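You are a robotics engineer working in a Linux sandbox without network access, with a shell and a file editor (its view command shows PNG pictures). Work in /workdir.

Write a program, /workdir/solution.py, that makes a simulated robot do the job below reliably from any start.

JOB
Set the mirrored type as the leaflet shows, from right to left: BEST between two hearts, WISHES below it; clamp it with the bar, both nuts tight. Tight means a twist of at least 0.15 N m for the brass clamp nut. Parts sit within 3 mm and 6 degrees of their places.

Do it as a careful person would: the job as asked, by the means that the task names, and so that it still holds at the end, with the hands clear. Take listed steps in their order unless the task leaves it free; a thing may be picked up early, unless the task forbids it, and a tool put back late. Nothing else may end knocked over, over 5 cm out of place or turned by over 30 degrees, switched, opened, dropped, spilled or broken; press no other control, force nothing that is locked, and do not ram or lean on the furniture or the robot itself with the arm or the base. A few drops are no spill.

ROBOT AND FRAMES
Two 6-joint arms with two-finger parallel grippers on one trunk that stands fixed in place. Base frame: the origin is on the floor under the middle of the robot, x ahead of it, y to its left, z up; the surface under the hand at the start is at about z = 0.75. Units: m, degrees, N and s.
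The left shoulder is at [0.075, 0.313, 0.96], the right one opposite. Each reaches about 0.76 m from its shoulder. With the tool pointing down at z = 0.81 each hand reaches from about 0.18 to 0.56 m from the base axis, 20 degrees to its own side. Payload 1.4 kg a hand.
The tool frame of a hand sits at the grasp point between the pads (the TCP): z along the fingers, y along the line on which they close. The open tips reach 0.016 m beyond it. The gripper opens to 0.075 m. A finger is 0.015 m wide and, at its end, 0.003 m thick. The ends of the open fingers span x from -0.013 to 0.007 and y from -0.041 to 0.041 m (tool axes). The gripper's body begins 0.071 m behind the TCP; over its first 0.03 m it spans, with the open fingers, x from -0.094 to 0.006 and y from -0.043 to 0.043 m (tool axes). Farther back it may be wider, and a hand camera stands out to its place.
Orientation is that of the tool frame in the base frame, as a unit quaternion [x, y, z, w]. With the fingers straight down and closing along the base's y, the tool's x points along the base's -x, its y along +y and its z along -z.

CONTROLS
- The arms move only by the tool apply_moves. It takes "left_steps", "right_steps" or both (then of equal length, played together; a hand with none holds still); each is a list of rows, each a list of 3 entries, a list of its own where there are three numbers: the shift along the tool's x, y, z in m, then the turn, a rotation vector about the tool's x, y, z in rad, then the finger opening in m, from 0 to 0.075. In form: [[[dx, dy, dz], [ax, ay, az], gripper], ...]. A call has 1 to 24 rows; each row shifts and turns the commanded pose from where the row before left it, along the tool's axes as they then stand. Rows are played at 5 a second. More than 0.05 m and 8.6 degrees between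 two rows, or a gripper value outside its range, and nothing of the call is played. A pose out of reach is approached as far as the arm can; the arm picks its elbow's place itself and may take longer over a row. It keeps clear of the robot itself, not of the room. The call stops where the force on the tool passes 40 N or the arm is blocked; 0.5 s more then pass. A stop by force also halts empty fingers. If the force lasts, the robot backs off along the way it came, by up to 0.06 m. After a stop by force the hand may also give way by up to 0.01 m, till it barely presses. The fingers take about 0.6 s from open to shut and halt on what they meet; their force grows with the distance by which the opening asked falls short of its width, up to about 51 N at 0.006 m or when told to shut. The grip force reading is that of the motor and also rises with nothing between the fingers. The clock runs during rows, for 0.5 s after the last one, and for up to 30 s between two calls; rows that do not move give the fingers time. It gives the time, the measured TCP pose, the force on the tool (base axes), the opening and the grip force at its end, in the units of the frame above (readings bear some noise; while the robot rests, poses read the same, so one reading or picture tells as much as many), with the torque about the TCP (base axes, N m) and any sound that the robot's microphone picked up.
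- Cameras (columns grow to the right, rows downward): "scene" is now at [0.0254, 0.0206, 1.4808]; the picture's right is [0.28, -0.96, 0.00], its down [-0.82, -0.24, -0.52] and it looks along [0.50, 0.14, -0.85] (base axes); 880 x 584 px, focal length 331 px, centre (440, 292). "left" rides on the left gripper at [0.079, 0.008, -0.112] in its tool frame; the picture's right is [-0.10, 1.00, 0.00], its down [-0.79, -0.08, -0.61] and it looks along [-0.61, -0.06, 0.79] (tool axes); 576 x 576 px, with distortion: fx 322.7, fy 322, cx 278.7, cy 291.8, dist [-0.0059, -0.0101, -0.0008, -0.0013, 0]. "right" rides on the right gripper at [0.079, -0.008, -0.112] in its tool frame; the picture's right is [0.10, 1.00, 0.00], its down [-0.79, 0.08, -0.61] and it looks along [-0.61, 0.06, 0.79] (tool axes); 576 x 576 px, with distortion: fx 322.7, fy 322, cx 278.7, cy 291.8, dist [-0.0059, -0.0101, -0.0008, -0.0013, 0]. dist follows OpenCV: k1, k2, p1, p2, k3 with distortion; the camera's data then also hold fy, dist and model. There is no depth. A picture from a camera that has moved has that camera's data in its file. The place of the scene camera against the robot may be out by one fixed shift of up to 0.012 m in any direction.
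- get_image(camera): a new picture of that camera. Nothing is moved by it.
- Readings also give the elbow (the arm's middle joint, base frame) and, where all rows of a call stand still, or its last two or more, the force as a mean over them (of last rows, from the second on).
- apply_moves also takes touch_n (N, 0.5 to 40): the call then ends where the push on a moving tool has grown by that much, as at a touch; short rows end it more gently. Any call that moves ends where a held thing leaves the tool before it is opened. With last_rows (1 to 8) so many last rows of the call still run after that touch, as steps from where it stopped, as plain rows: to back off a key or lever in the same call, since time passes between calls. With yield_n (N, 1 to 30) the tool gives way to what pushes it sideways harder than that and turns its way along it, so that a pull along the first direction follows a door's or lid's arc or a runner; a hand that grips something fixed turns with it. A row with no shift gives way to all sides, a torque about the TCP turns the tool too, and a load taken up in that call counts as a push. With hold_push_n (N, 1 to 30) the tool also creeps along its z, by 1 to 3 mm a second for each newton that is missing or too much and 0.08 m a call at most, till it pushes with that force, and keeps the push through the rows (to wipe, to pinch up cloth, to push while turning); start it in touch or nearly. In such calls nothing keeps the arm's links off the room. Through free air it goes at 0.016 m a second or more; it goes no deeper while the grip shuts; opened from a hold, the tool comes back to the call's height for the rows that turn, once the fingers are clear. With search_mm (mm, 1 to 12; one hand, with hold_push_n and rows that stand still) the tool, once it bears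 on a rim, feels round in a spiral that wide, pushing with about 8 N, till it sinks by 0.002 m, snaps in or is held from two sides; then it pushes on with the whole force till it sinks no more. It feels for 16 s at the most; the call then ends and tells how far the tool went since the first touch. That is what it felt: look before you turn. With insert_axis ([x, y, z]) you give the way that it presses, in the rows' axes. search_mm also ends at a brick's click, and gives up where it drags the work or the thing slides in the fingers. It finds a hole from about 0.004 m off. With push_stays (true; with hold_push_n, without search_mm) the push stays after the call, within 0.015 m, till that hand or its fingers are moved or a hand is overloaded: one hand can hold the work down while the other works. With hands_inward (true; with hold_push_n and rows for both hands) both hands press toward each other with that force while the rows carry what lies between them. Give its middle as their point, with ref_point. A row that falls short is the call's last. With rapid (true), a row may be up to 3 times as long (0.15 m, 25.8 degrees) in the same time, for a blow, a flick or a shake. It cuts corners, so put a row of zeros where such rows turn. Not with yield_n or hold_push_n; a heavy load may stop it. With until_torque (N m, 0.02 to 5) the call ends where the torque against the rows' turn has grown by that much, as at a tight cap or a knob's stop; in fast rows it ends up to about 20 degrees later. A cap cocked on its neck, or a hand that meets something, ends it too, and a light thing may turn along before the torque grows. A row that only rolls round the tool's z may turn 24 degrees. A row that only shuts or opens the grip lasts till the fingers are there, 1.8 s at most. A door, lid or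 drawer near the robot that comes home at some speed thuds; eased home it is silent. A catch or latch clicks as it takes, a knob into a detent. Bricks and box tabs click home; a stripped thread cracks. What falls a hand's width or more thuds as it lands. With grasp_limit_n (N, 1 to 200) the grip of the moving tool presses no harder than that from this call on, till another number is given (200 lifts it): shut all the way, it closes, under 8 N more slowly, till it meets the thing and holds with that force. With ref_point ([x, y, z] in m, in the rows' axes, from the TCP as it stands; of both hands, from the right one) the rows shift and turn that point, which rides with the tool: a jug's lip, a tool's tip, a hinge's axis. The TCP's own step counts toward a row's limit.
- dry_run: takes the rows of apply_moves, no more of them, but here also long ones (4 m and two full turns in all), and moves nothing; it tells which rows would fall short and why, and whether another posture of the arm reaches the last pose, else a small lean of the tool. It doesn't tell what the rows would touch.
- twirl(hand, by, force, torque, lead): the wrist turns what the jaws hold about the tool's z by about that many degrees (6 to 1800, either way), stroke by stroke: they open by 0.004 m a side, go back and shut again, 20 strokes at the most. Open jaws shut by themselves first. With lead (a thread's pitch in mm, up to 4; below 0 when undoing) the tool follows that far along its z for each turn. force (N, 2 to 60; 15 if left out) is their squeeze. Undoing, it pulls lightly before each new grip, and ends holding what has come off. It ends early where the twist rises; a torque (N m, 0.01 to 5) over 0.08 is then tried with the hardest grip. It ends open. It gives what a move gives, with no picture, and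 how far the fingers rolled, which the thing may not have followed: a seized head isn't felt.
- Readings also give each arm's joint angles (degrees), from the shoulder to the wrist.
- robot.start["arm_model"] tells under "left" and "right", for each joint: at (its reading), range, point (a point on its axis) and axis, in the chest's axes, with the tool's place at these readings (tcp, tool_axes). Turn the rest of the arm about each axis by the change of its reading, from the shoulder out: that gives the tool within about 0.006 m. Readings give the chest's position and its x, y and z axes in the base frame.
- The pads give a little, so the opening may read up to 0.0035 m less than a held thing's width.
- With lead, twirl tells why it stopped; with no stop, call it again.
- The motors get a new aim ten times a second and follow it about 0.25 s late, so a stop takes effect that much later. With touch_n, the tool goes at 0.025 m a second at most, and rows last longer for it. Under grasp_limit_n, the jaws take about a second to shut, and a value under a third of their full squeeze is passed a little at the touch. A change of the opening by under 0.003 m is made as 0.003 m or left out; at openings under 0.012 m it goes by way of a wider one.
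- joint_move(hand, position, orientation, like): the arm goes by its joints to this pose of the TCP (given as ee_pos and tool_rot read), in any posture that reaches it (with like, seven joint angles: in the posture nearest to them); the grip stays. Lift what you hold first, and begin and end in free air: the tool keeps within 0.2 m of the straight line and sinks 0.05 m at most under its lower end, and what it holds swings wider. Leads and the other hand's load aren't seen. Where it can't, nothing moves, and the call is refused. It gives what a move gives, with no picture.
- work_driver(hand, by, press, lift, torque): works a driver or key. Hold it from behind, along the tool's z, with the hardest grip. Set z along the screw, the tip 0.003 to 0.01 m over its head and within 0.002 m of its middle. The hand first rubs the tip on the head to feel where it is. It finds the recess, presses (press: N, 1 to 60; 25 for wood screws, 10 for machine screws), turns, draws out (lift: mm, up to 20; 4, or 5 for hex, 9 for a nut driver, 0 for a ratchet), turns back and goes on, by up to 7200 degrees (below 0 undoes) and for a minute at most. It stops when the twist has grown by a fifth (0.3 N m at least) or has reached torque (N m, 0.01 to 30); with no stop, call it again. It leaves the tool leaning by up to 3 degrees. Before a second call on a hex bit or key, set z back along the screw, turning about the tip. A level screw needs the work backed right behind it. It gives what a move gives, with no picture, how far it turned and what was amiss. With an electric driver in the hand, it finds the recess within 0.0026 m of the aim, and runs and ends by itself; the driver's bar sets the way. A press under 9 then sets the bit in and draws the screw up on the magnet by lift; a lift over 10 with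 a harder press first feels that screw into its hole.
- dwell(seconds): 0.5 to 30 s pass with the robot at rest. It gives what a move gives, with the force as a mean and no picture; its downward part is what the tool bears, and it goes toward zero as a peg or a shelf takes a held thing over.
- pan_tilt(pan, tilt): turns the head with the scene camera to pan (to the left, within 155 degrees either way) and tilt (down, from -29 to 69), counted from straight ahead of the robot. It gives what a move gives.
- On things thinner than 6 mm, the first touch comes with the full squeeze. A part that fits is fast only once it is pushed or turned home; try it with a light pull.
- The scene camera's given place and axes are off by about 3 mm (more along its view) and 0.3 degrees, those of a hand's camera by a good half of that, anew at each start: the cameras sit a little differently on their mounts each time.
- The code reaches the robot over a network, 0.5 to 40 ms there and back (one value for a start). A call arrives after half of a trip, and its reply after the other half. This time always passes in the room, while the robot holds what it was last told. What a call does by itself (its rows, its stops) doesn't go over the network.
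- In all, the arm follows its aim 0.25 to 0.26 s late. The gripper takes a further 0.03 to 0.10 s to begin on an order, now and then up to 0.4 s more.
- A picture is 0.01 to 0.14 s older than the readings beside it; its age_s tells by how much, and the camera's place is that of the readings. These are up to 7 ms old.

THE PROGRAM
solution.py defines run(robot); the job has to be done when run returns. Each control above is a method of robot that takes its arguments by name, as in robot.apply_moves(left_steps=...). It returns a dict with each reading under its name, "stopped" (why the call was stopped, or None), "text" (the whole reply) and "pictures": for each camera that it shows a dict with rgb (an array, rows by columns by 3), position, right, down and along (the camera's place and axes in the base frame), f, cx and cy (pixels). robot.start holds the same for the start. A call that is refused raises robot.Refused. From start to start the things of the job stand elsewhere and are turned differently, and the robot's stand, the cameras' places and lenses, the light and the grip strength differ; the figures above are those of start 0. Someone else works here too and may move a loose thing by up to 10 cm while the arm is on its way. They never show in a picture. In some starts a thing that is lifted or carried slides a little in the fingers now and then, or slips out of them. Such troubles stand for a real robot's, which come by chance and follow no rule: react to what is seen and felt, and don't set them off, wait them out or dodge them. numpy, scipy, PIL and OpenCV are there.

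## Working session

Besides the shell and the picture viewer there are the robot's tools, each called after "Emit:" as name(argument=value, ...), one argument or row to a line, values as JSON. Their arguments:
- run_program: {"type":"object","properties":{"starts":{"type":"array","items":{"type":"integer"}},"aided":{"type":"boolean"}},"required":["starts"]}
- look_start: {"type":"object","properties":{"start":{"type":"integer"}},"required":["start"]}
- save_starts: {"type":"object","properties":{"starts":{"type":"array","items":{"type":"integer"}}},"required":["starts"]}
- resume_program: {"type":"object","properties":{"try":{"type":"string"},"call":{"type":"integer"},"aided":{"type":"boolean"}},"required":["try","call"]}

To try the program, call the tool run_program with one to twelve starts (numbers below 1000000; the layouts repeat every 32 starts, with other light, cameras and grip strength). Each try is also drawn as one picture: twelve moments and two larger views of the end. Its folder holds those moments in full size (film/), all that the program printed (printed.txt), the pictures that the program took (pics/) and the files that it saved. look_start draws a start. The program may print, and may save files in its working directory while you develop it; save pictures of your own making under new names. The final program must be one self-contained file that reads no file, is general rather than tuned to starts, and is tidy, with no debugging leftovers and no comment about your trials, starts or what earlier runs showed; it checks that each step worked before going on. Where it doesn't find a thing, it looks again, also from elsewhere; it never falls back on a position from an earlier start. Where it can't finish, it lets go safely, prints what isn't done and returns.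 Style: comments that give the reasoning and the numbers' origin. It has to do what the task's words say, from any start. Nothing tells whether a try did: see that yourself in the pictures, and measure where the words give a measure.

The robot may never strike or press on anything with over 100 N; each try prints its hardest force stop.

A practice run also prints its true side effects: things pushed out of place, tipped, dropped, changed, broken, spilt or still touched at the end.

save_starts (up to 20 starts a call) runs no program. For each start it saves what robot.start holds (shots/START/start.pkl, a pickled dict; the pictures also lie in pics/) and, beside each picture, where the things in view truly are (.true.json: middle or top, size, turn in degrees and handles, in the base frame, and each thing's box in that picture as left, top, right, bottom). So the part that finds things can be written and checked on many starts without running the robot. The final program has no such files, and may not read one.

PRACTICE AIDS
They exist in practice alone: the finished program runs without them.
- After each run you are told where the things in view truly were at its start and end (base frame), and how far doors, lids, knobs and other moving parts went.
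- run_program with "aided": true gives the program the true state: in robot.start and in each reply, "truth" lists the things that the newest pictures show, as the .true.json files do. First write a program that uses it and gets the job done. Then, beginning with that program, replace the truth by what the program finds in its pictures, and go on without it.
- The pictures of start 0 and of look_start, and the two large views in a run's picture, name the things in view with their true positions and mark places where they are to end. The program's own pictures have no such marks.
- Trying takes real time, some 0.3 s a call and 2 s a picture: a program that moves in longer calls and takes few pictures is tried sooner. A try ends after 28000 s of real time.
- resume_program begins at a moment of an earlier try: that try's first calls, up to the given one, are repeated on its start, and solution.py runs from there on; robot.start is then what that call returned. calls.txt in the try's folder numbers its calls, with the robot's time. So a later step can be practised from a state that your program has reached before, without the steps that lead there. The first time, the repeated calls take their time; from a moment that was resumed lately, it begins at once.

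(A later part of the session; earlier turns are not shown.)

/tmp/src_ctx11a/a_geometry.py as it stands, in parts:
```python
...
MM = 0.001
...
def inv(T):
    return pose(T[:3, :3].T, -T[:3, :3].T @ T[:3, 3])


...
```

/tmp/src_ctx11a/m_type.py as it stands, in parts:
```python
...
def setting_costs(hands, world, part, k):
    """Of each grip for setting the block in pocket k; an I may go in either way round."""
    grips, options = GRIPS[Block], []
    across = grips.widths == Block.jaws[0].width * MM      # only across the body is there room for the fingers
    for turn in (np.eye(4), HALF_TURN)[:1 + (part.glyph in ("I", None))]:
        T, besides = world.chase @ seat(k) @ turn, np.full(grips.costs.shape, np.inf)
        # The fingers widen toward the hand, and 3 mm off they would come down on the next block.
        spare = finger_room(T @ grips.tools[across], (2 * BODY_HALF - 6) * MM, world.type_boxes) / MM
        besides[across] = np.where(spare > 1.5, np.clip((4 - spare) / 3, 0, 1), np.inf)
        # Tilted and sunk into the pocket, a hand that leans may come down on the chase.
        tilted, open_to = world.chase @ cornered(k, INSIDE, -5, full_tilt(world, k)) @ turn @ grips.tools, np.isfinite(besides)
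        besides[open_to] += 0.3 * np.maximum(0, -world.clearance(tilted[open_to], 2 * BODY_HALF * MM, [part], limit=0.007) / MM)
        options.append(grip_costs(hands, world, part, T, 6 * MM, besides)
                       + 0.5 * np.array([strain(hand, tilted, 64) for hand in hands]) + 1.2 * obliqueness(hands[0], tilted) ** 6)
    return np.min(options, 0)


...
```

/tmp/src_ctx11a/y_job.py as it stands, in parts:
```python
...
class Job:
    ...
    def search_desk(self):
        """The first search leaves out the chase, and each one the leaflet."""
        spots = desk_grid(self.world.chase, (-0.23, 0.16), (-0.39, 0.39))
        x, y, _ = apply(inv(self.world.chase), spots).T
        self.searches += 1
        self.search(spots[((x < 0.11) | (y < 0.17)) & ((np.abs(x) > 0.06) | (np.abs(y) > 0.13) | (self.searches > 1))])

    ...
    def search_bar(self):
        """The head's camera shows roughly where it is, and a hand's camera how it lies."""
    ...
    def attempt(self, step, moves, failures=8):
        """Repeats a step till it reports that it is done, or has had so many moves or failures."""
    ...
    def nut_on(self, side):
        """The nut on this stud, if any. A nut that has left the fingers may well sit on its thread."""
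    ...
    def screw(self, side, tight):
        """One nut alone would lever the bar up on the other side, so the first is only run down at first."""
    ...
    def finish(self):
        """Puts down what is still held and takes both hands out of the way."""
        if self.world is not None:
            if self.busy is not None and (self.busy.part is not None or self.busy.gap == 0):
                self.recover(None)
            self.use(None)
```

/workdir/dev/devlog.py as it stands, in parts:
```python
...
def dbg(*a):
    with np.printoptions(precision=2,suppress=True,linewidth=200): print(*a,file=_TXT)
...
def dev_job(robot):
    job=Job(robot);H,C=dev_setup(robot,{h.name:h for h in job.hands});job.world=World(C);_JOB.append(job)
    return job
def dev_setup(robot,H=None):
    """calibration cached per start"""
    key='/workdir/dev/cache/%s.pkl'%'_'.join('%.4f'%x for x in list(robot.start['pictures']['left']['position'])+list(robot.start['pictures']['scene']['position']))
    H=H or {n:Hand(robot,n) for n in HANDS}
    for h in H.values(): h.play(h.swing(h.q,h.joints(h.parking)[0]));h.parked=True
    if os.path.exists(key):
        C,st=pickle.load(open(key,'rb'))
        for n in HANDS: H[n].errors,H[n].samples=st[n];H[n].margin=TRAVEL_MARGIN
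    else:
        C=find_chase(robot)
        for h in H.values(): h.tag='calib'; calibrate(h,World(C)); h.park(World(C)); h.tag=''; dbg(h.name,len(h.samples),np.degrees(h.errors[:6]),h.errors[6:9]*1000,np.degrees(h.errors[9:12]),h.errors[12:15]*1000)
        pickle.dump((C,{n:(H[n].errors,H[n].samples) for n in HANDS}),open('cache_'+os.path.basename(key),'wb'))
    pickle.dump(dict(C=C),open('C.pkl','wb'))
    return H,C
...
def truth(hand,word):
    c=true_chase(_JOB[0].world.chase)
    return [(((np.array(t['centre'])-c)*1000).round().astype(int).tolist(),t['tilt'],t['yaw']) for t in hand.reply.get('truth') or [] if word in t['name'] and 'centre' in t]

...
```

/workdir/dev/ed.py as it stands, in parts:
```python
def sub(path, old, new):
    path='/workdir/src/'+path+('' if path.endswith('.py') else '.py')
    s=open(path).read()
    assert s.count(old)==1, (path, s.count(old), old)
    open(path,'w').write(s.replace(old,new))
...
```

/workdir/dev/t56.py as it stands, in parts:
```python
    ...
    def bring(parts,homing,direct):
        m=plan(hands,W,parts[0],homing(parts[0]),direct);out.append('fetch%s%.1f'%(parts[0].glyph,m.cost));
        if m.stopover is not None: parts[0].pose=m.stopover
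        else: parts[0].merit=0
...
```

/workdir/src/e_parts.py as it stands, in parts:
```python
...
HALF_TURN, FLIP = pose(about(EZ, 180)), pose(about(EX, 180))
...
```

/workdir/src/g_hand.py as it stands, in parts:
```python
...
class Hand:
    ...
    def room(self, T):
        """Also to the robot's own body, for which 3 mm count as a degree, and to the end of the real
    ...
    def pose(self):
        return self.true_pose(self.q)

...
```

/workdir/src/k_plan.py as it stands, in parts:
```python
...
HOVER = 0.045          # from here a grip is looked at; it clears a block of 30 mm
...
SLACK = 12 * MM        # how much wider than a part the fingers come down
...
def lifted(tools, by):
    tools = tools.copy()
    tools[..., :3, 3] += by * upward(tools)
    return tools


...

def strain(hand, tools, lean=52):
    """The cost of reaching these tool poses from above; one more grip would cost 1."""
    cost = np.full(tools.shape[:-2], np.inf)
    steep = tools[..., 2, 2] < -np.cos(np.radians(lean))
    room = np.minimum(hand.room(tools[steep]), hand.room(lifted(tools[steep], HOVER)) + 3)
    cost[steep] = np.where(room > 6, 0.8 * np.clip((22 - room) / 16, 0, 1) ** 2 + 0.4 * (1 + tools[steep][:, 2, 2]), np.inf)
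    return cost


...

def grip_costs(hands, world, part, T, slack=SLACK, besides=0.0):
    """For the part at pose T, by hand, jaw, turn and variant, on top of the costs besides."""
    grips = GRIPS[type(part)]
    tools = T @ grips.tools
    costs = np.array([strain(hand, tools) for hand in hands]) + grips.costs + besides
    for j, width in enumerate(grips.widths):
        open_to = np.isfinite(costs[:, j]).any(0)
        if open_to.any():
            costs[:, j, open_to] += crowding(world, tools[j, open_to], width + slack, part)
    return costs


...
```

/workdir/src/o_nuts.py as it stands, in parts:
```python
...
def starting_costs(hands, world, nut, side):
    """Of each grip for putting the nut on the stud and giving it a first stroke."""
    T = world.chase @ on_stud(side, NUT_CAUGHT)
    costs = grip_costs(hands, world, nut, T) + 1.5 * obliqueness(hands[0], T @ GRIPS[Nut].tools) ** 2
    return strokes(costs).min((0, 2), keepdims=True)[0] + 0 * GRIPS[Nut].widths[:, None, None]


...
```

```bash
cd /workdir && cat > /tmp/e2.py <<'EOF'
import sys; sys.path.insert(0,'/workdir/dev')
from ed import *
f='k_plan.py'
sub(f,'''def strain(hand, tools, lean=52):
    """The cost of reaching these tool poses from above; one more grip would cost 1."""''','''def strain(hand, tools, lean=52, rise=HOVER):
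    """The cost of reaching these tool poses from that far above; one more grip would cost 1."""''')
sub(f,"hand.room(lifted(tools[steep], HOVER)) + 3)","hand.room(lifted(tools[steep], rise)) + 3)")
sub(f,"def grip_costs(hands, world, part, T, slack=SLACK, besides=0.0):","def grip_costs(hands, world, part, T, slack=SLACK, besides=0.0, rise=HOVER):")
sub(f,"np.array([strain(hand, tools) for hand in hands]) + grips.costs + besides","np.array([strain(hand, tools, rise=rise) for hand in hands]) + grips.costs + besides")
f='m_type.py'
sub(f,'''        options.append(grip_costs(hands, world, part, T, 6 * MM, besides)
''','''        # Upright, the hand only has to rise till the fingers are off the block.
        options.append(grip_costs(hands, world, part, T, 6 * MM, besides, rise=20 * MM)
''')
EOF
python3 /tmp/e2.py; cat > dev/x_nut2.py <<'EOF'
import traceback
_read_face=read_face
def run(robot):
    global read_face
    try:
        job=dev_job(robot);W=job.world
        job.search_bar();job.search_desk()
        variant=int(abs(robot.start['pictures']['left']['position'][0])*1e4)%2
        dbg('NUTS',[(((inv(W.chase)@p.pose)[:3,3]*1000).round(),p.pose[2,:3]) for p in W.parts if isinstance(p,Nut)],'variant',variant)
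        def flip_one():
            global read_face
            read_face=lambda nut,view: dbg('   (blind)')
            flat=[p for p in W.parts if isinstance(p,Nut) and not p.home and p.pose[2,2]>.99]
            if not flat: return
            nut=flat[0];nut.pose=nut.pose@FLIP;nut.evidence=6
            def step():
                if nut not in W.parts or nut.pose[2,2]>.99: return True
                job.bring([nut],lambda part: starting_costs(job.hands,W,part,-1),direct=False);return False
            job.attempt(step,6)
            nut.evidence=0.0
            dbg('FLIPPED',truth(job.busy,'nut'))
        def start(side):
            if job.nut_on(side) is not None and job.nut_on(side).home: return True
            job.screw(side,False);return False
        for side in (-1,1):
            if side==(1,-1)[variant] or side==1: flip_one()
            blind=variant==1 and side==1
            if not blind: read_face=_read_face
            else:
                _rec=job.recover
                def rec(f):
                    global read_face
                    read_face=_read_face;return _rec(f)
                job.recover=rec
            dbg('START',side,'blind' if blind else '')
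            job.attempt(lambda: start(side),14)
            dbg('STARTED',side,truth(job.busy,'nut'))
        job.finish();print('ok')
    except Failure as e: dbg('GAVE UP',e);print('gave up',e)
    except Exception: dbg(traceback.format_exc());raise
EOF
python3 dev/build.py dev/devlog.py dev/x_nut2.py && cd dev && python3 t111.py 2>&1 | grep -v restored | cut -c1-100 | grep inf; python3 t56.py | cut -c1-330 | head -5
```

```text
033_start35 R1.0/33 R2.0/3 R2.1/3 R2.3/3 R3.3/1 Linf/0 R0.2/98 R0.2/68 R0.4/38 R0.4/36 R0.6/35 R1.1/
033_start36 R1.6/13 R2.5/3 R2.6/3 Linf/0 L3.0/4 L2.0/11 R0.2/104 R0.4/58 R0.5/43 R0.5/37 R1.0/39 R1.
033_start42 R0.7/40 R1.7/9 R2.0/3 R2.1/3 R3.0/1 Linf/0 R0.2/115 R0.2/80 R0.4/38 R0.4/44 R0.5/35 R1.1
014_start0 [0.45 0.04] 17 false [] missed [] 9.0s 0.46s r1.9(39) r2.4r1.4(39) l1.8(53) r1.6(49) l3.1r1.8(49) l3.5l1.8(53) l4.2r2.6r1.1(20) r1.2(55) r2.2r1.2(30) r2.4r1.4(39) l1.9(53) l4.7l3.1r1.6(49)
014_start1 [0.45 0.05] 17 false [] missed [] 7.9s 0.44s r2.2r1.2(29) r2.4r1.4(39) l2.9r1.4(39) l1.9(53) l1.9(53) l3.1l1.6(15) l2.5r1.0(20) r1.2(54) r2.2r1.2(29) r1.4(39) l5.2l2.9r1.5(39) r2.6r1.6(49)
014_start2 [0.46 0.04] 17 false [] missed [] 6.8s 0.43s l1.9(63) r2.4r1.4(39) l2.0(63) r2.6r1.6(48) l2.7r1.8(48) r2.6l1.6(15) l3.8r2.6r1.0(19) l2.2r1.2(54) r2.9r1.2(29) r3.0r1.4(39) l4.3r1.5(39) l3.6l1.8(53)
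014_start3 [0.51 0.04] 17 false [] missed [] 8.6s 0.44s fetchT3.6 l2.6r1.6(49) r2.0(49) l2.3(73) l2.3(15) l4.4l3.2l1.7(15) r2.5l1.5(15) l2.5r1.3(30) r1.4(64) r1.6(49) r1.7(49) l2.7l1.9(54) r2.6l1.6(15)
014_start4 [0.51 0.04] 17 false [] missed [] 8.0s 0.43s r2.9r1.8(48) r4.0l2.3(73) l2.3(73) l2.1(15) l2.0(63) l3.4l1.5(15) l1.9(63) l3.0r1.5(64) r2.6r1.6(48) r2.7r1.7(48) l4.5r3.2l1.8(53) r2.8l1.6(15)
```

Emit:
run_program(
  starts=[2,19,18,50,36,8,31,22,10,24],
  aided=true,
)

```text
start 2: the program ran to its end; ended at 288 s after 220 calls; force stops 0; side effects: none; picture: runs/035_start2/film.png
truly, at the start (base frame, m): heart type block middle [0.422, 0.283, 0.774], turned 77.0 degrees; letter b type block middle [0.349, -0.221, 0.765], turned -31.0 degrees; letter e type block middle [0.355, 0.216, 0.76], turned 157.0 degrees; letter s type block middle [0.535, -0.185, 0.774], turned 26.0 degrees; letter t type block middle [0.552, 0.247, 0.774], turned 170.0 degrees; heart type block middle [0.537, -0.264, 0.774], turned 47.0 degrees; letter w type block middle [0.501, 0.396, 0.76], turned 60.0 degrees; letter i type block middle [0.252, -0.128, 0.765], turned 14.0 degrees; letter s type block middle [0.386, -0.317, 0.76], turned -157.0 degrees; letter h type block middle [0.465, -0.32, 0.76], turned -63.0 degrees; letter e type block middle [0.565, 0.327, 0.774], turned -6.0 degrees; letter s type block middle [0.357, 0.383, 0.764], turned 61.0 degrees; clamp bar middle [0.551, 0.04, 0.771], turned -90.0 degrees; brass clamp nut middle [0.419, -0.187, 0.764], turned -41.0 degrees; brass clamp nut middle [0.378, -0.122, 0.762], turned 90.0 degrees; letter n type block middle [0.429, 0.22, 0.774], turned -90.0 degrees
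truly, at the end (base frame, m): heart type block middle [0.422, 0.283, 0.774], turned 77.0 degrees; letter b type block middle [0.349, -0.221, 0.765], turned -31.0 degrees; letter e type block middle [0.355, 0.216, 0.76], turned 157.0 degrees; letter s type block middle [0.535, -0.185, 0.774], turned 26.0 degrees; letter t type block middle [0.552, 0.247, 0.774], turned 170.0 degrees; heart type block middle [0.537, -0.264, 0.774], turned 47.0 degrees; letter w type block middle [0.501, 0.396, 0.76], turned 60.0 degrees; letter i type block middle [0.252, -0.128, 0.765], turned 14.0 degrees; letter s type block middle [0.386, -0.317, 0.76], turned -157.0 degrees; letter h type block middle [0.465, -0.32, 0.76], turned -63.0 degrees; letter e type block middle [0.565, 0.327, 0.774], turned -6.0 degrees; letter s type block middle [0.357, 0.383, 0.764], turned 61.0 degrees; clamp bar middle [0.551, 0.04, 0.771], turned -90.0 degrees; brass clamp nut middle [0.455, 0.148, 0.791], turned 0.0 degrees; brass clamp nut middle [0.455, -0.068, 0.791], turned 136.0 degrees; letter a type block middle [0.489, 0.33, 0.774], turned -90.0 degrees
ok

start 19: the program ran to its end; ended at 268 s after 208 calls; force stops 0; side effects: none; picture: runs/035_start19/film.png
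truly, at the start (base frame, m): heart type block middle [0.444, 0.264, 0.774], turned -134.0 degrees; letter b type block middle [0.596, -0.172, 0.774], turned 32.0 degrees; letter e type block middle [0.549, 0.223, 0.774], turned 21.0 degrees; letter s type block middle [0.537, -0.179, 0.774], turned 53.0 degrees; letter t type block middle [0.603, 0.332, 0.77], turned -146.0 degrees; heart type block middle [0.603, -0.243, 0.774], turned 159.0 degrees; letter w type block middle [0.463, 0.342, 0.76], turned 68.0 degrees; letter i type block middle [0.395, -0.179, 0.765], turned 172.0 degrees; letter s type block middle [0.531, -0.376, 0.764], turned 6.0 degrees; letter h type block middle [0.458, -0.321, 0.774], turned 141.0 degrees; letter e type block middle [0.599, 0.17, 0.774], turned -90.0 degrees; letter s type block middle [0.419, 0.206, 0.76], turned 170.0 degrees; clamp bar middle [0.601, -0.01, 0.771], turned -90.0 degrees; brass clamp nut middle [0.577, -0.352, 0.762], turned -4.0 degrees; brass clamp nut middle [0.379, -0.284, 0.755], turned -105.0 degrees; letter a type block middle [0.539, 0.28, 0.774], turned -90.0 degrees
truly, at the end (base frame, m): heart type block middle [0.444, 0.264, 0.774], turned -134.0 degrees; letter b type block middle [0.596, -0.172, 0.774], turned 32.0 degrees; letter e type block middle [0.549, 0.223, 0.774], turned 21.0 degrees; letter s type block middle [0.537, -0.179, 0.774], turned 53.0 degrees; letter t type block middle [0.603, 0.332, 0.77], turned -146.0 degrees; heart type block middle [0.603, -0.243, 0.774], turned 159.0 degrees; letter w type block middle [0.463, 0.342, 0.76], turned 68.0 degrees; letter i type block middle [0.395, -0.179, 0.765], turned 172.0 degrees; letter s type block middle [0.531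, -0.376, 0.764], turned 6.0 degrees; letter h type block middle [0.458, -0.321, 0.774], turned 141.0 degrees; letter e type block middle [0.599, 0.17, 0.774], turned -90.0 degrees; letter s type block middle [0.419, 0.206, 0.76], turned 170.0 degrees; clamp bar middle [0.601, -0.01, 0.771], turned -90.0 degrees; brass clamp nut middle [0.505, 0.098, 0.791], turned -24.0 degrees; brass clamp nut middle [0.505, -0.118, 0.792], turned 22.0 degrees; letter a type block middle [0.539, 0.28, 0.774], turned -90.0 degrees
truly, parts that move: desk top right drawer slides from 0 (shut) to 330 (open) mm: 0 at the start, 0 to 0 on the way, 0 at the end
ok

start 18: the program ran to its end; ended at 587 s after 431 calls; force stops 0; side effects: none; picture: runs/035_start18/film.png
truly, at the start (base frame, m): heart type block middle [0.502, 0.211, 0.774], turned 20.0 degrees; letter b type block middle [0.558, -0.249, 0.774], turned 117.0 degrees; letter e type block middle [0.475, 0.16, 0.77], turned -50.0 degrees; letter s type block middle [0.389, -0.268, 0.765], turned -73.0 degrees; letter t type block middle [0.647, 0.237, 0.774], turned -9.0 degrees; heart type block middle [0.61, -0.416, 0.76], turned 55.0 degrees; letter w type block middle [0.551, 0.301, 0.76], turned 145.0 degrees; letter i type block middle [0.44, -0.303, 0.765], turned 86.0 degrees; letter s type block middle [0.497, -0.358, 0.774], turned -113.0 degrees; letter h type block middle [0.499, -0.249, 0.774], turned -163.0 degrees; letter e type block middle [0.466, 0.088, 0.76], turned 2.0 degrees; letter s type block middle [0.511, 0.26, 0.774], turned 44.0 degrees; clamp bar middle [0.651, -0.06, 0.771], turned -90.0 degrees; brass clamp nut middle [0.552, -0.332, 0.764], turned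 -7.0 degrees; brass clamp nut middle [0.628, -0.328, 0.764], turned -2.0 degrees; desk top left drawer middle [0.512, 0.489, 0.636], slid to 0.0 (shut 0.0, open 0.33)
truly, at the end (base frame, m): heart type block middle [0.502, 0.211, 0.774], turned 20.0 degrees; letter b type block middle [0.558, -0.249, 0.774], turned 117.0 degrees; letter e type block middle [0.464, 0.178, 0.76], turned 163.0 degrees; letter s type block middle [0.389, -0.268, 0.765], turned -73.0 degrees; letter t type block middle [0.647, 0.237, 0.774], turned -9.0 degrees; heart type block middle [0.61, -0.416, 0.76], turned 55.0 degrees; letter w type block middle [0.551, 0.301, 0.76], turned 145.0 degrees; letter i type block middle [0.44, -0.303, 0.765], turned 86.0 degrees; letter s type block middle [0.497, -0.358, 0.774], turned -113.0 degrees; letter h type block middle [0.499, -0.249, 0.774], turned -163.0 degrees; letter e type block middle [0.466, 0.088, 0.76], turned 2.0 degrees; letter s type block middle [0.511, 0.26, 0.774], turned 44.0 degrees; clamp bar middle [0.651, -0.06, 0.771], turned -90.0 degrees; brass clamp nut middle [0.433, -0.059, 0.762], turned 150.0 degrees; brass clamp nut middle [0.555, -0.168, 0.791], turned -41.0 degrees; steel type chase middle [0.555, -0.06, 0.775], turned -90.0 degrees
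truly, parts that move: desk top left drawer slides from 0 (shut) to 330 (open) mm: 0 at the start, 0 to 0 on the way, 0 at the end
gave up it took too many moves

start 50: the program ran to its end; ended at 439 s after 320 calls; force stops 0; side effects: none; picture: runs/035_start50/film.png
truly, at the start (base frame, m): heart type block middle [0.502, 0.211, 0.774], turned 20.0 degrees; letter b type block middle [0.558, -0.249, 0.774], turned 117.0 degrees; letter e type block middle [0.475, 0.16, 0.77], turned -50.0 degrees; letter s type block middle [0.389, -0.268, 0.765], turned -73.0 degrees; letter t type block middle [0.647, 0.237, 0.774], turned -9.0 degrees; heart type block middle [0.61, -0.416, 0.76], turned 55.0 degrees; letter w type block middle [0.551, 0.301, 0.76], turned 145.0 degrees; letter i type block middle [0.44, -0.303, 0.765], turned 86.0 degrees; letter s type block middle [0.497, -0.358, 0.774], turned -113.0 degrees; letter h type block middle [0.499, -0.249, 0.774], turned -163.0 degrees; letter e type block middle [0.466, 0.088, 0.76], turned 2.0 degrees; letter s type block middle [0.511, 0.26, 0.774], turned 44.0 degrees; clamp bar middle [0.651, -0.06, 0.771], turned -90.0 degrees; brass clamp nut middle [0.552, -0.332, 0.764], turned -7.0 degrees; brass clamp nut middle [0.628, -0.328, 0.764], turned -2.0 degrees; desk top left drawer middle [0.512, 0.489, 0.636], slid to 0.0 (shut 0.0, open 0.33)
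truly, at the end (base frame, m): heart type block middle [0.502, 0.211, 0.774], turned 20.0 degrees; letter b type block middle [0.558, -0.249, 0.774], turned 117.0 degrees; letter e type block middle [0.464, 0.18, 0.76], turned 87.0 degrees; letter s type block middle [0.389, -0.268, 0.765], turned -73.0 degrees; letter t type block middle [0.647, 0.237, 0.774], turned -9.0 degrees; heart type block middle [0.61, -0.416, 0.76], turned 55.0 degrees; letter w type block middle [0.551, 0.301, 0.76], turned 145.0 degrees; letter i type block middle [0.44, -0.303, 0.765], turned 86.0 degrees; letter s type block middle [0.497, -0.358, 0.774], turned -113.0 degrees; letter h type block middle [0.499, -0.249, 0.774], turned -163.0 degrees; letter e type block middle [0.466, 0.088, 0.76], turned 2.0 degrees; letter s type block middle [0.511, 0.26, 0.774], turned 44.0 degrees; clamp bar middle [0.651, -0.06, 0.771], turned -90.0 degrees; brass clamp nut middle [0.555, -0.168, 0.791], turned 15.0 degrees; brass clamp nut middle [0.555, 0.048, 0.791], turned -1.0 degrees; desk top left drawer middle [0.512, 0.489, 0.636], slid to 0.0 (shut 0.0, open 0.33)
truly, parts that move: desk top left drawer slides from 0 (shut) to 330 (open) mm: 0 at the start, 0 to 0 on the way, 0 at the end; desk top right drawer slides from 0 (shut) to 330 (open) mm: 0 at the start, 0 to 0 on the way, 0 at the end
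ok

start 36: the program ran to its end; ended at 332 s after 238 calls; force stops 0; side effects: none; picture: runs/035_start36/film.png
truly, at the start (base frame, m): heart type block middle [0.413, 0.297, 0.76], turned -36.0 degrees; letter b type block middle [0.605, -0.307, 0.765], turned -83.0 degrees; letter e type block middle [0.569, 0.397, 0.76], turned -104.0 degrees; letter s type block middle [0.52, -0.196, 0.774], turned 80.0 degrees; letter t type block middle [0.454, 0.382, 0.77], turned 9.0 degrees; heart type block middle [0.51, -0.307, 0.769], turned -19.0 degrees; letter w type block middle [0.594, 0.318, 0.774], turned -10.0 degrees; letter i type block middle [0.408, -0.133, 0.76], turned -175.0 degrees; letter s type block middle [0.567, -0.202, 0.774], turned 12.0 degrees; letter h type block middle [0.386, -0.218, 0.765], turned 64.0 degrees; letter e type block middle [0.493, 0.325, 0.774], turned 0.0 degrees; letter s type block middle [0.501, 0.278, 0.774], turned -115.0 degrees; clamp bar middle [0.601, 0.04, 0.771], turned -90.0 degrees; brass clamp nut middle [0.47, -0.274, 0.764], turned -178.0 degrees; brass clamp nut middle [0.312, -0.2, 0.755], turned 158.0 degrees; letter a type block middle [0.539, 0.33, 0.774], turned -90.0 degrees
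truly, at the end (base frame, m): heart type block middle [0.413, 0.297, 0.76], turned -36.0 degrees; letter b type block middle [0.605, -0.307, 0.765], turned -83.0 degrees; letter e type block middle [0.569, 0.397, 0.76], turned -104.0 degrees; letter s type block middle [0.52, -0.196, 0.774], turned 80.0 degrees; letter t type block middle [0.452, 0.383, 0.77], turned 10.0 degrees; heart type block middle [0.51, -0.307, 0.769], turned -19.0 degrees; letter w type block middle [0.594, 0.318, 0.774], turned -10.0 degrees; letter i type block middle [0.408, -0.133, 0.76], turned -175.0 degrees; letter s type block middle [0.567, -0.202, 0.774], turned 12.0 degrees; letter h type block middle [0.386, -0.218, 0.765], turned 64.0 degrees; letter e type block middle [0.493, 0.325, 0.774], turned 0.0 degrees; letter s type block middle [0.501, 0.278, 0.774], turned -115.0 degrees; clamp bar middle [0.601, 0.04, 0.771], turned -90.0 degrees; brass clamp nut middle [0.505, -0.068, 0.792], turned -154.0 degrees; brass clamp nut middle [0.505, 0.148, 0.791], turned -57.0 degrees; letter a type block middle [0.539, 0.33, 0.774], turned -90.0 degrees
truly, parts that move: desk top right drawer slides from 0 (shut) to 330 (open) mm: 0 at the start, 0 to 0 on the way, 0 at the end
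ok

start 8: the program ran to its end; ended at 345 s after 252 calls; force stops 0; side effects: none; picture: runs/035_start8/film.png
truly, at the start (base frame, m): heart type block middle [0.484, 0.374, 0.765], turned 67.0 degrees; letter b type block middle [0.502, -0.185, 0.774], turned 159.0 degrees; letter e type block middle [0.586, 0.331, 0.77], turned 38.0 degrees; letter s type block middle [0.599, -0.19, 0.774], turned -90.0 degrees; letter t type block middle [0.567, 0.232, 0.774], turned 28.0 degrees; heart type block middle [0.573, -0.235, 0.774], turned 46.0 degrees; letter w type block middle [0.526, 0.316, 0.774], turned 104.0 degrees; letter i type block middle [0.48, -0.315, 0.774], turned -15.0 degrees; letter s type block middle [0.477, -0.251, 0.774], turned -95.0 degrees; letter h type block middle [0.394, -0.266, 0.765], turned 152.0 degrees; letter e type block middle [0.599, 0.17, 0.774], turned -90.0 degrees; letter s type block middle [0.479, 0.28, 0.774], turned -90.0 degrees; clamp bar middle [0.601, -0.01, 0.771], turned -90.0 degrees; brass clamp nut middle [0.353, -0.186, 0.755], turned -1.0 degrees; brass clamp nut middle [0.574, -0.319, 0.764], turned 134.0 degrees; desk top left drawer middle [0.462, 0.539, 0.636], slid to 0.0 (shut 0.0, open 0.33)
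truly, at the end (base frame, m): heart type block middle [0.484, 0.374, 0.765], turned 67.0 degrees; letter b type block middle [0.502, -0.185, 0.774], turned 159.0 degrees; letter e type block middle [0.586, 0.332, 0.77], turned 38.0 degrees; letter s type block middle [0.599, -0.19, 0.774], turned -90.0 degrees; letter t type block middle [0.567, 0.232, 0.774], turned 28.0 degrees; heart type block middle [0.573, -0.235, 0.774], turned 46.0 degrees; letter w type block middle [0.526, 0.316, 0.774], turned 104.0 degrees; letter i type block middle [0.48, -0.315, 0.774], turned -15.0 degrees; letter s type block middle [0.477, -0.251, 0.774], turned -95.0 degrees; letter h type block middle [0.394, -0.266, 0.765], turned 152.0 degrees; letter e type block middle [0.599, 0.17, 0.774], turned -90.0 degrees; letter s type block middle [0.479, 0.28, 0.774], turned -90.0 degrees; clamp bar middle [0.601, -0.01, 0.771], turned -90.0 degrees; brass clamp nut middle [0.505, -0.118, 0.791], turned -30.0 degrees; brass clamp nut middle [0.505, 0.098, 0.791], turned -128.0 degrees; letter a type block middle [0.539, 0.28, 0.774], turned -90.0 degrees
truly, parts that move: desk top left drawer slides from 0 (shut) to 330 (open) mm: 0 at the start, 0 to 0 on the way, 0 at the end
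ok

start 31: the program ran to its end; ended at 402 s after 265 calls; force stops 0; side effects: none; picture: runs/035_start31/film.png
truly, at the start (base frame, m): heart type block middle [0.479, 0.225, 0.774], turned -90.0 degrees; letter b type block middle [0.568, -0.242, 0.774], turned -46.0 degrees; letter e type block middle [0.542, 0.232, 0.774], turned -12.0 degrees; letter s type block middle [0.478, -0.233, 0.774], turned 24.0 degrees; letter t type block middle [0.545, 0.341, 0.76], turned -103.0 degrees; heart type block middle [0.594, -0.329, 0.774], turned -141.0 degrees; letter w type block middle [0.579, 0.227, 0.774], turned -179.0 degrees; letter i type block middle [0.468, -0.371, 0.76], turned 81.0 degrees; letter s type block middle [0.34, -0.213, 0.765], turned 163.0 degrees; letter h type block middle [0.402, -0.212, 0.765], turned 160.0 degrees; letter e type block middle [0.487, 0.311, 0.774], turned -41.0 degrees; letter s type block middle [0.493, 0.266, 0.774], turned 74.0 degrees; clamp bar middle [0.601, -0.01, 0.771], turned -90.0 degrees; brass clamp nut middle [0.506, -0.35, 0.758], turned -106.0 degrees; brass clamp nut middle [0.366, -0.295, 0.755], turned 138.0 degrees; letter a type block middle [0.539, 0.28, 0.774], turned -90.0 degrees
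truly, at the end (base frame, m): heart type block middle [0.479, 0.225, 0.774], turned -90.0 degrees; letter b type block middle [0.568, -0.242, 0.774], turned -46.0 degrees; letter e type block middle [0.542, 0.232, 0.774], turned -12.0 degrees; letter s type block middle [0.478, -0.233, 0.774], turned 24.0 degrees; letter t type block middle [0.545, 0.341, 0.76], turned -103.0 degrees; heart type block middle [0.594, -0.329, 0.774], turned -141.0 degrees; letter w type block middle [0.579, 0.227, 0.774], turned -179.0 degrees; letter i type block middle [0.468, -0.371, 0.76], turned 81.0 degrees; letter s type block middle [0.34, -0.213, 0.765], turned 163.0 degrees; letter h type block middle [0.402, -0.212, 0.765], turned 160.0 degrees; letter e type block middle [0.487, 0.311, 0.774], turned -41.0 degrees; letter s type block middle [0.493, 0.266, 0.774], turned 74.0 degrees; clamp bar middle [0.601, -0.01, 0.771], turned -90.0 degrees; brass clamp nut middle [0.505, 0.098, 0.791], turned 41.0 degrees; brass clamp nut middle [0.505, -0.118, 0.791], turned 108.0 degrees; letter a type block middle [0.539, 0.28, 0.774], turned -90.0 degrees
truly, parts that move: desk top right drawer slides from 0 (shut) to 330 (open) mm: 0 at the start, 0 to 0 on the way, 0 at the end
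ok

start 22: the program ran to its end; ended at 377 s after 301 calls; force stops 0; side effects: none; picture: runs/035_start22/film.png
truly, at the start (base frame, m): heart type block middle [0.49, 0.243, 0.76], turned -6.0 degrees; letter b type block middle [0.456, -0.456, 0.769], turned 161.0 degrees; letter e type block middle [0.599, 0.18, 0.774], turned -90.0 degrees; letter s type block middle [0.586, -0.283, 0.774], turned 111.0 degrees; letter t type block middle [0.487, 0.119, 0.774], turned 46.0 degrees; heart type block middle [0.549, -0.475, 0.76], turned 73.0 degrees; letter w type block middle [0.454, 0.246, 0.76], turned 123.0 degrees; letter i type block middle [0.536, -0.314, 0.774], turned -44.0 degrees; letter s type block middle [0.359, -0.29, 0.765], turned 127.0 degrees; letter h type block middle [0.46, -0.273, 0.774], turned -42.0 degrees; letter e type block middle [0.554, 0.137, 0.774], turned -144.0 degrees; letter s type block middle [0.564, 0.218, 0.774], turned 82.0 degrees; clamp bar middle [0.601, -0.11, 0.771], turned -90.0 degrees; brass clamp nut middle [0.518, -0.403, 0.764], turned 67.0 degrees; brass clamp nut middle [0.605, -0.367, 0.764], turned 23.0 degrees; desk top left drawer middle [0.462, 0.439, 0.636], slid to 0.0 (shut 0.0, open 0.33)
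truly, at the end (base frame, m): heart type block middle [0.49, 0.243, 0.76], turned -6.0 degrees; letter b type block middle [0.456, -0.456, 0.769], turned 161.0 degrees; letter e type block middle [0.599, 0.18, 0.774], turned -90.0 degrees; letter s type block middle [0.586, -0.283, 0.774], turned 111.0 degrees; letter t type block middle [0.487, 0.119, 0.774], turned 46.0 degrees; heart type block middle [0.549, -0.475, 0.76], turned 73.0 degrees; letter w type block middle [0.454, 0.246, 0.76], turned 123.0 degrees; letter i type block middle [0.536, -0.314, 0.774], turned -44.0 degrees; letter s type block middle [0.359, -0.29, 0.765], turned 127.0 degrees; letter h type block middle [0.46, -0.273, 0.774], turned -42.0 degrees; letter e type block middle [0.554, 0.137, 0.774], turned -144.0 degrees; letter s type block middle [0.564, 0.218, 0.774], turned 82.0 degrees; clamp bar middle [0.601, -0.11, 0.771], turned -90.0 degrees; brass clamp nut middle [0.505, -0.002, 0.791], turned 54.0 degrees; brass clamp nut middle [0.505, -0.218, 0.791], turned -54.0 degrees; desk top left drawer middle [0.462, 0.439, 0.636], slid to 0.0 (shut 0.0, open 0.33)
truly, parts that move: desk top left drawer slides from 0 (shut) to 330 (open) mm: 0 at the start, 0 to 0 on the way, 0 at the end
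ok

start 10: the program ran to its end; ended at 239 s after 185 calls; force stops 0; side effects: none; picture: runs/035_start10/film.png
truly, at the start (base frame, m): letter b type block middle [0.519, -0.144, 0.774], turned 107.0 degrees; letter e type block middle [0.457, 0.446, 0.76], turned -107.0 degrees; letter s type block middle [0.553, -0.252, 0.77], turned 31.0 degrees; heart type block middle [0.378, -0.206, 0.765], turned -45.0 degrees; letter i type block middle [0.525, -0.19, 0.774], turned -2.0 degrees; letter s type block middle [0.496, -0.077, 0.774], turned 139.0 degrees; letter h type block middle [0.597, -0.082, 0.774], turned 66.0 degrees; letter e type block middle [0.599, 0.27, 0.774], turned -90.0 degrees; letter s type block middle [0.527, 0.432, 0.77], turned -145.0 degrees; clamp bar middle [0.601, 0.09, 0.771], turned -90.0 degrees; brass clamp nut middle [0.384, -0.106, 0.755], turned 132.0 degrees; brass clamp nut middle [0.3, -0.077, 0.755], turned 93.0 degrees; letter n type block middle [0.479, 0.27, 0.774], turned -90.0 degrees; steel type chase middle [0.505, 0.09, 0.775], turned -90.0 degrees; letter f type block middle [0.539, 0.27, 0.774], turned -90.0 degrees; desk top right drawer middle [0.462, -0.462, 0.636], slid to 0.0 (shut 0.0, open 0.33)
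truly, at the end (base frame, m): heart type block middle [0.495, 0.334, 0.774], turned -83.0 degrees; letter b type block middle [0.519, -0.144, 0.774], turned 107.0 degrees; letter e type block middle [0.457, 0.446, 0.76], turned -107.0 degrees; letter s type block middle [0.553, -0.252, 0.77], turned 31.0 degrees; letter t type block middle [0.599, 0.433, 0.77], turned -22.0 degrees; heart type block middle [0.378, -0.206, 0.765], turned -45.0 degrees; letter w type block middle [0.594, 0.375, 0.774], turned -179.0 degrees; letter i type block middle [0.525, -0.19, 0.774], turned -2.0 degrees; letter s type block middle [0.496, -0.077, 0.774], turned 139.0 degrees; letter h type block middle [0.597, -0.082, 0.774], turned 66.0 degrees; letter e type block middle [0.599, 0.27, 0.774], turned -90.0 degrees; letter s type block middle [0.527, 0.432, 0.77], turned -145.0 degrees; clamp bar middle [0.601, 0.09, 0.771], turned -90.0 degrees; brass clamp nut middle [0.505, -0.018, 0.791], turned 167.0 degrees; brass clamp nut middle [0.505, 0.198, 0.791], turned 21.0 degrees; letter n type block middle [0.479, 0.27, 0.774], turned -90.0 degrees
truly, parts that move: desk top right drawer slides from 0 (shut) to 330 (open) mm: 0 at the start, 0 to 0 on the way, 0 at the end; desk top left drawer slides from 0 (shut) to 330 (open) mm: 0 at the start, 0 to 0 on the way, 0 at the end
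ok

start 24: the program ran to its end; ended at 357 s after 260 calls; force stops 0; side effects: none; picture: runs/035_start24/film.png
truly, at the start (base frame, m): heart type block middle [0.484, 0.443, 0.76], turned 4.0 degrees; letter b type block middle [0.306, -0.111, 0.765], turned 44.0 degrees; letter e type block middle [0.36, 0.439, 0.76], turned -11.0 degrees; letter s type block middle [0.53, -0.114, 0.774], turned 87.0 degrees; heart type block middle [0.558, -0.253, 0.765], turned 99.0 degrees; letter w type block middle [0.401, 0.311, 0.774], turned -34.0 degrees; letter i type block middle [0.485, -0.111, 0.774], turned -17.0 degrees; letter s type block middle [0.559, -0.159, 0.774], turned -160.0 degrees; letter h type block middle [0.392, -0.186, 0.774], turned 3.0 degrees; letter e type block middle [0.549, 0.27, 0.774], turned -90.0 degrees; letter s type block middle [0.555, 0.393, 0.774], turned 174.0 degrees; clamp bar middle [0.551, 0.09, 0.771], turned -90.0 degrees; brass clamp nut middle [0.364, -0.076, 0.755], turned -64.0 degrees; brass clamp nut middle [0.446, -0.256, 0.755], turned -87.0 degrees; letter n type block middle [0.429, 0.27, 0.774], turned -90.0 degrees; letter f type block middle [0.489, 0.27, 0.774], turned -90.0 degrees
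truly, at the end (base frame, m): heart type block middle [0.484, 0.443, 0.76], turned 4.0 degrees; letter b type block middle [0.306, -0.111, 0.765], turned 44.0 degrees; letter e type block middle [0.36, 0.439, 0.76], turned -11.0 degrees; letter s type block middle [0.53, -0.114, 0.774], turned 87.0 degrees; letter t type block middle [0.534, 0.341, 0.774], turned 38.0 degrees; heart type block middle [0.558, -0.253, 0.765], turned 99.0 degrees; letter w type block middle [0.401, 0.311, 0.774], turned -34.0 degrees; letter i type block middle [0.485, -0.111, 0.774], turned -17.0 degrees; letter s type block middle [0.559, -0.159, 0.774], turned -160.0 degrees; letter h type block middle [0.392, -0.186, 0.774], turned 2.0 degrees; letter e type block middle [0.549, 0.27, 0.774], turned -90.0 degrees; letter s type block middle [0.555, 0.393, 0.774], turned 173.0 degrees; clamp bar middle [0.551, 0.09, 0.771], turned -90.0 degrees; brass clamp nut middle [0.455, 0.198, 0.791], turned -59.0 degrees; brass clamp nut middle [0.455, -0.018, 0.792], turned -30.0 degrees; letter a type block middle [0.489, 0.38, 0.774], turned -90.0 degrees
ok
```

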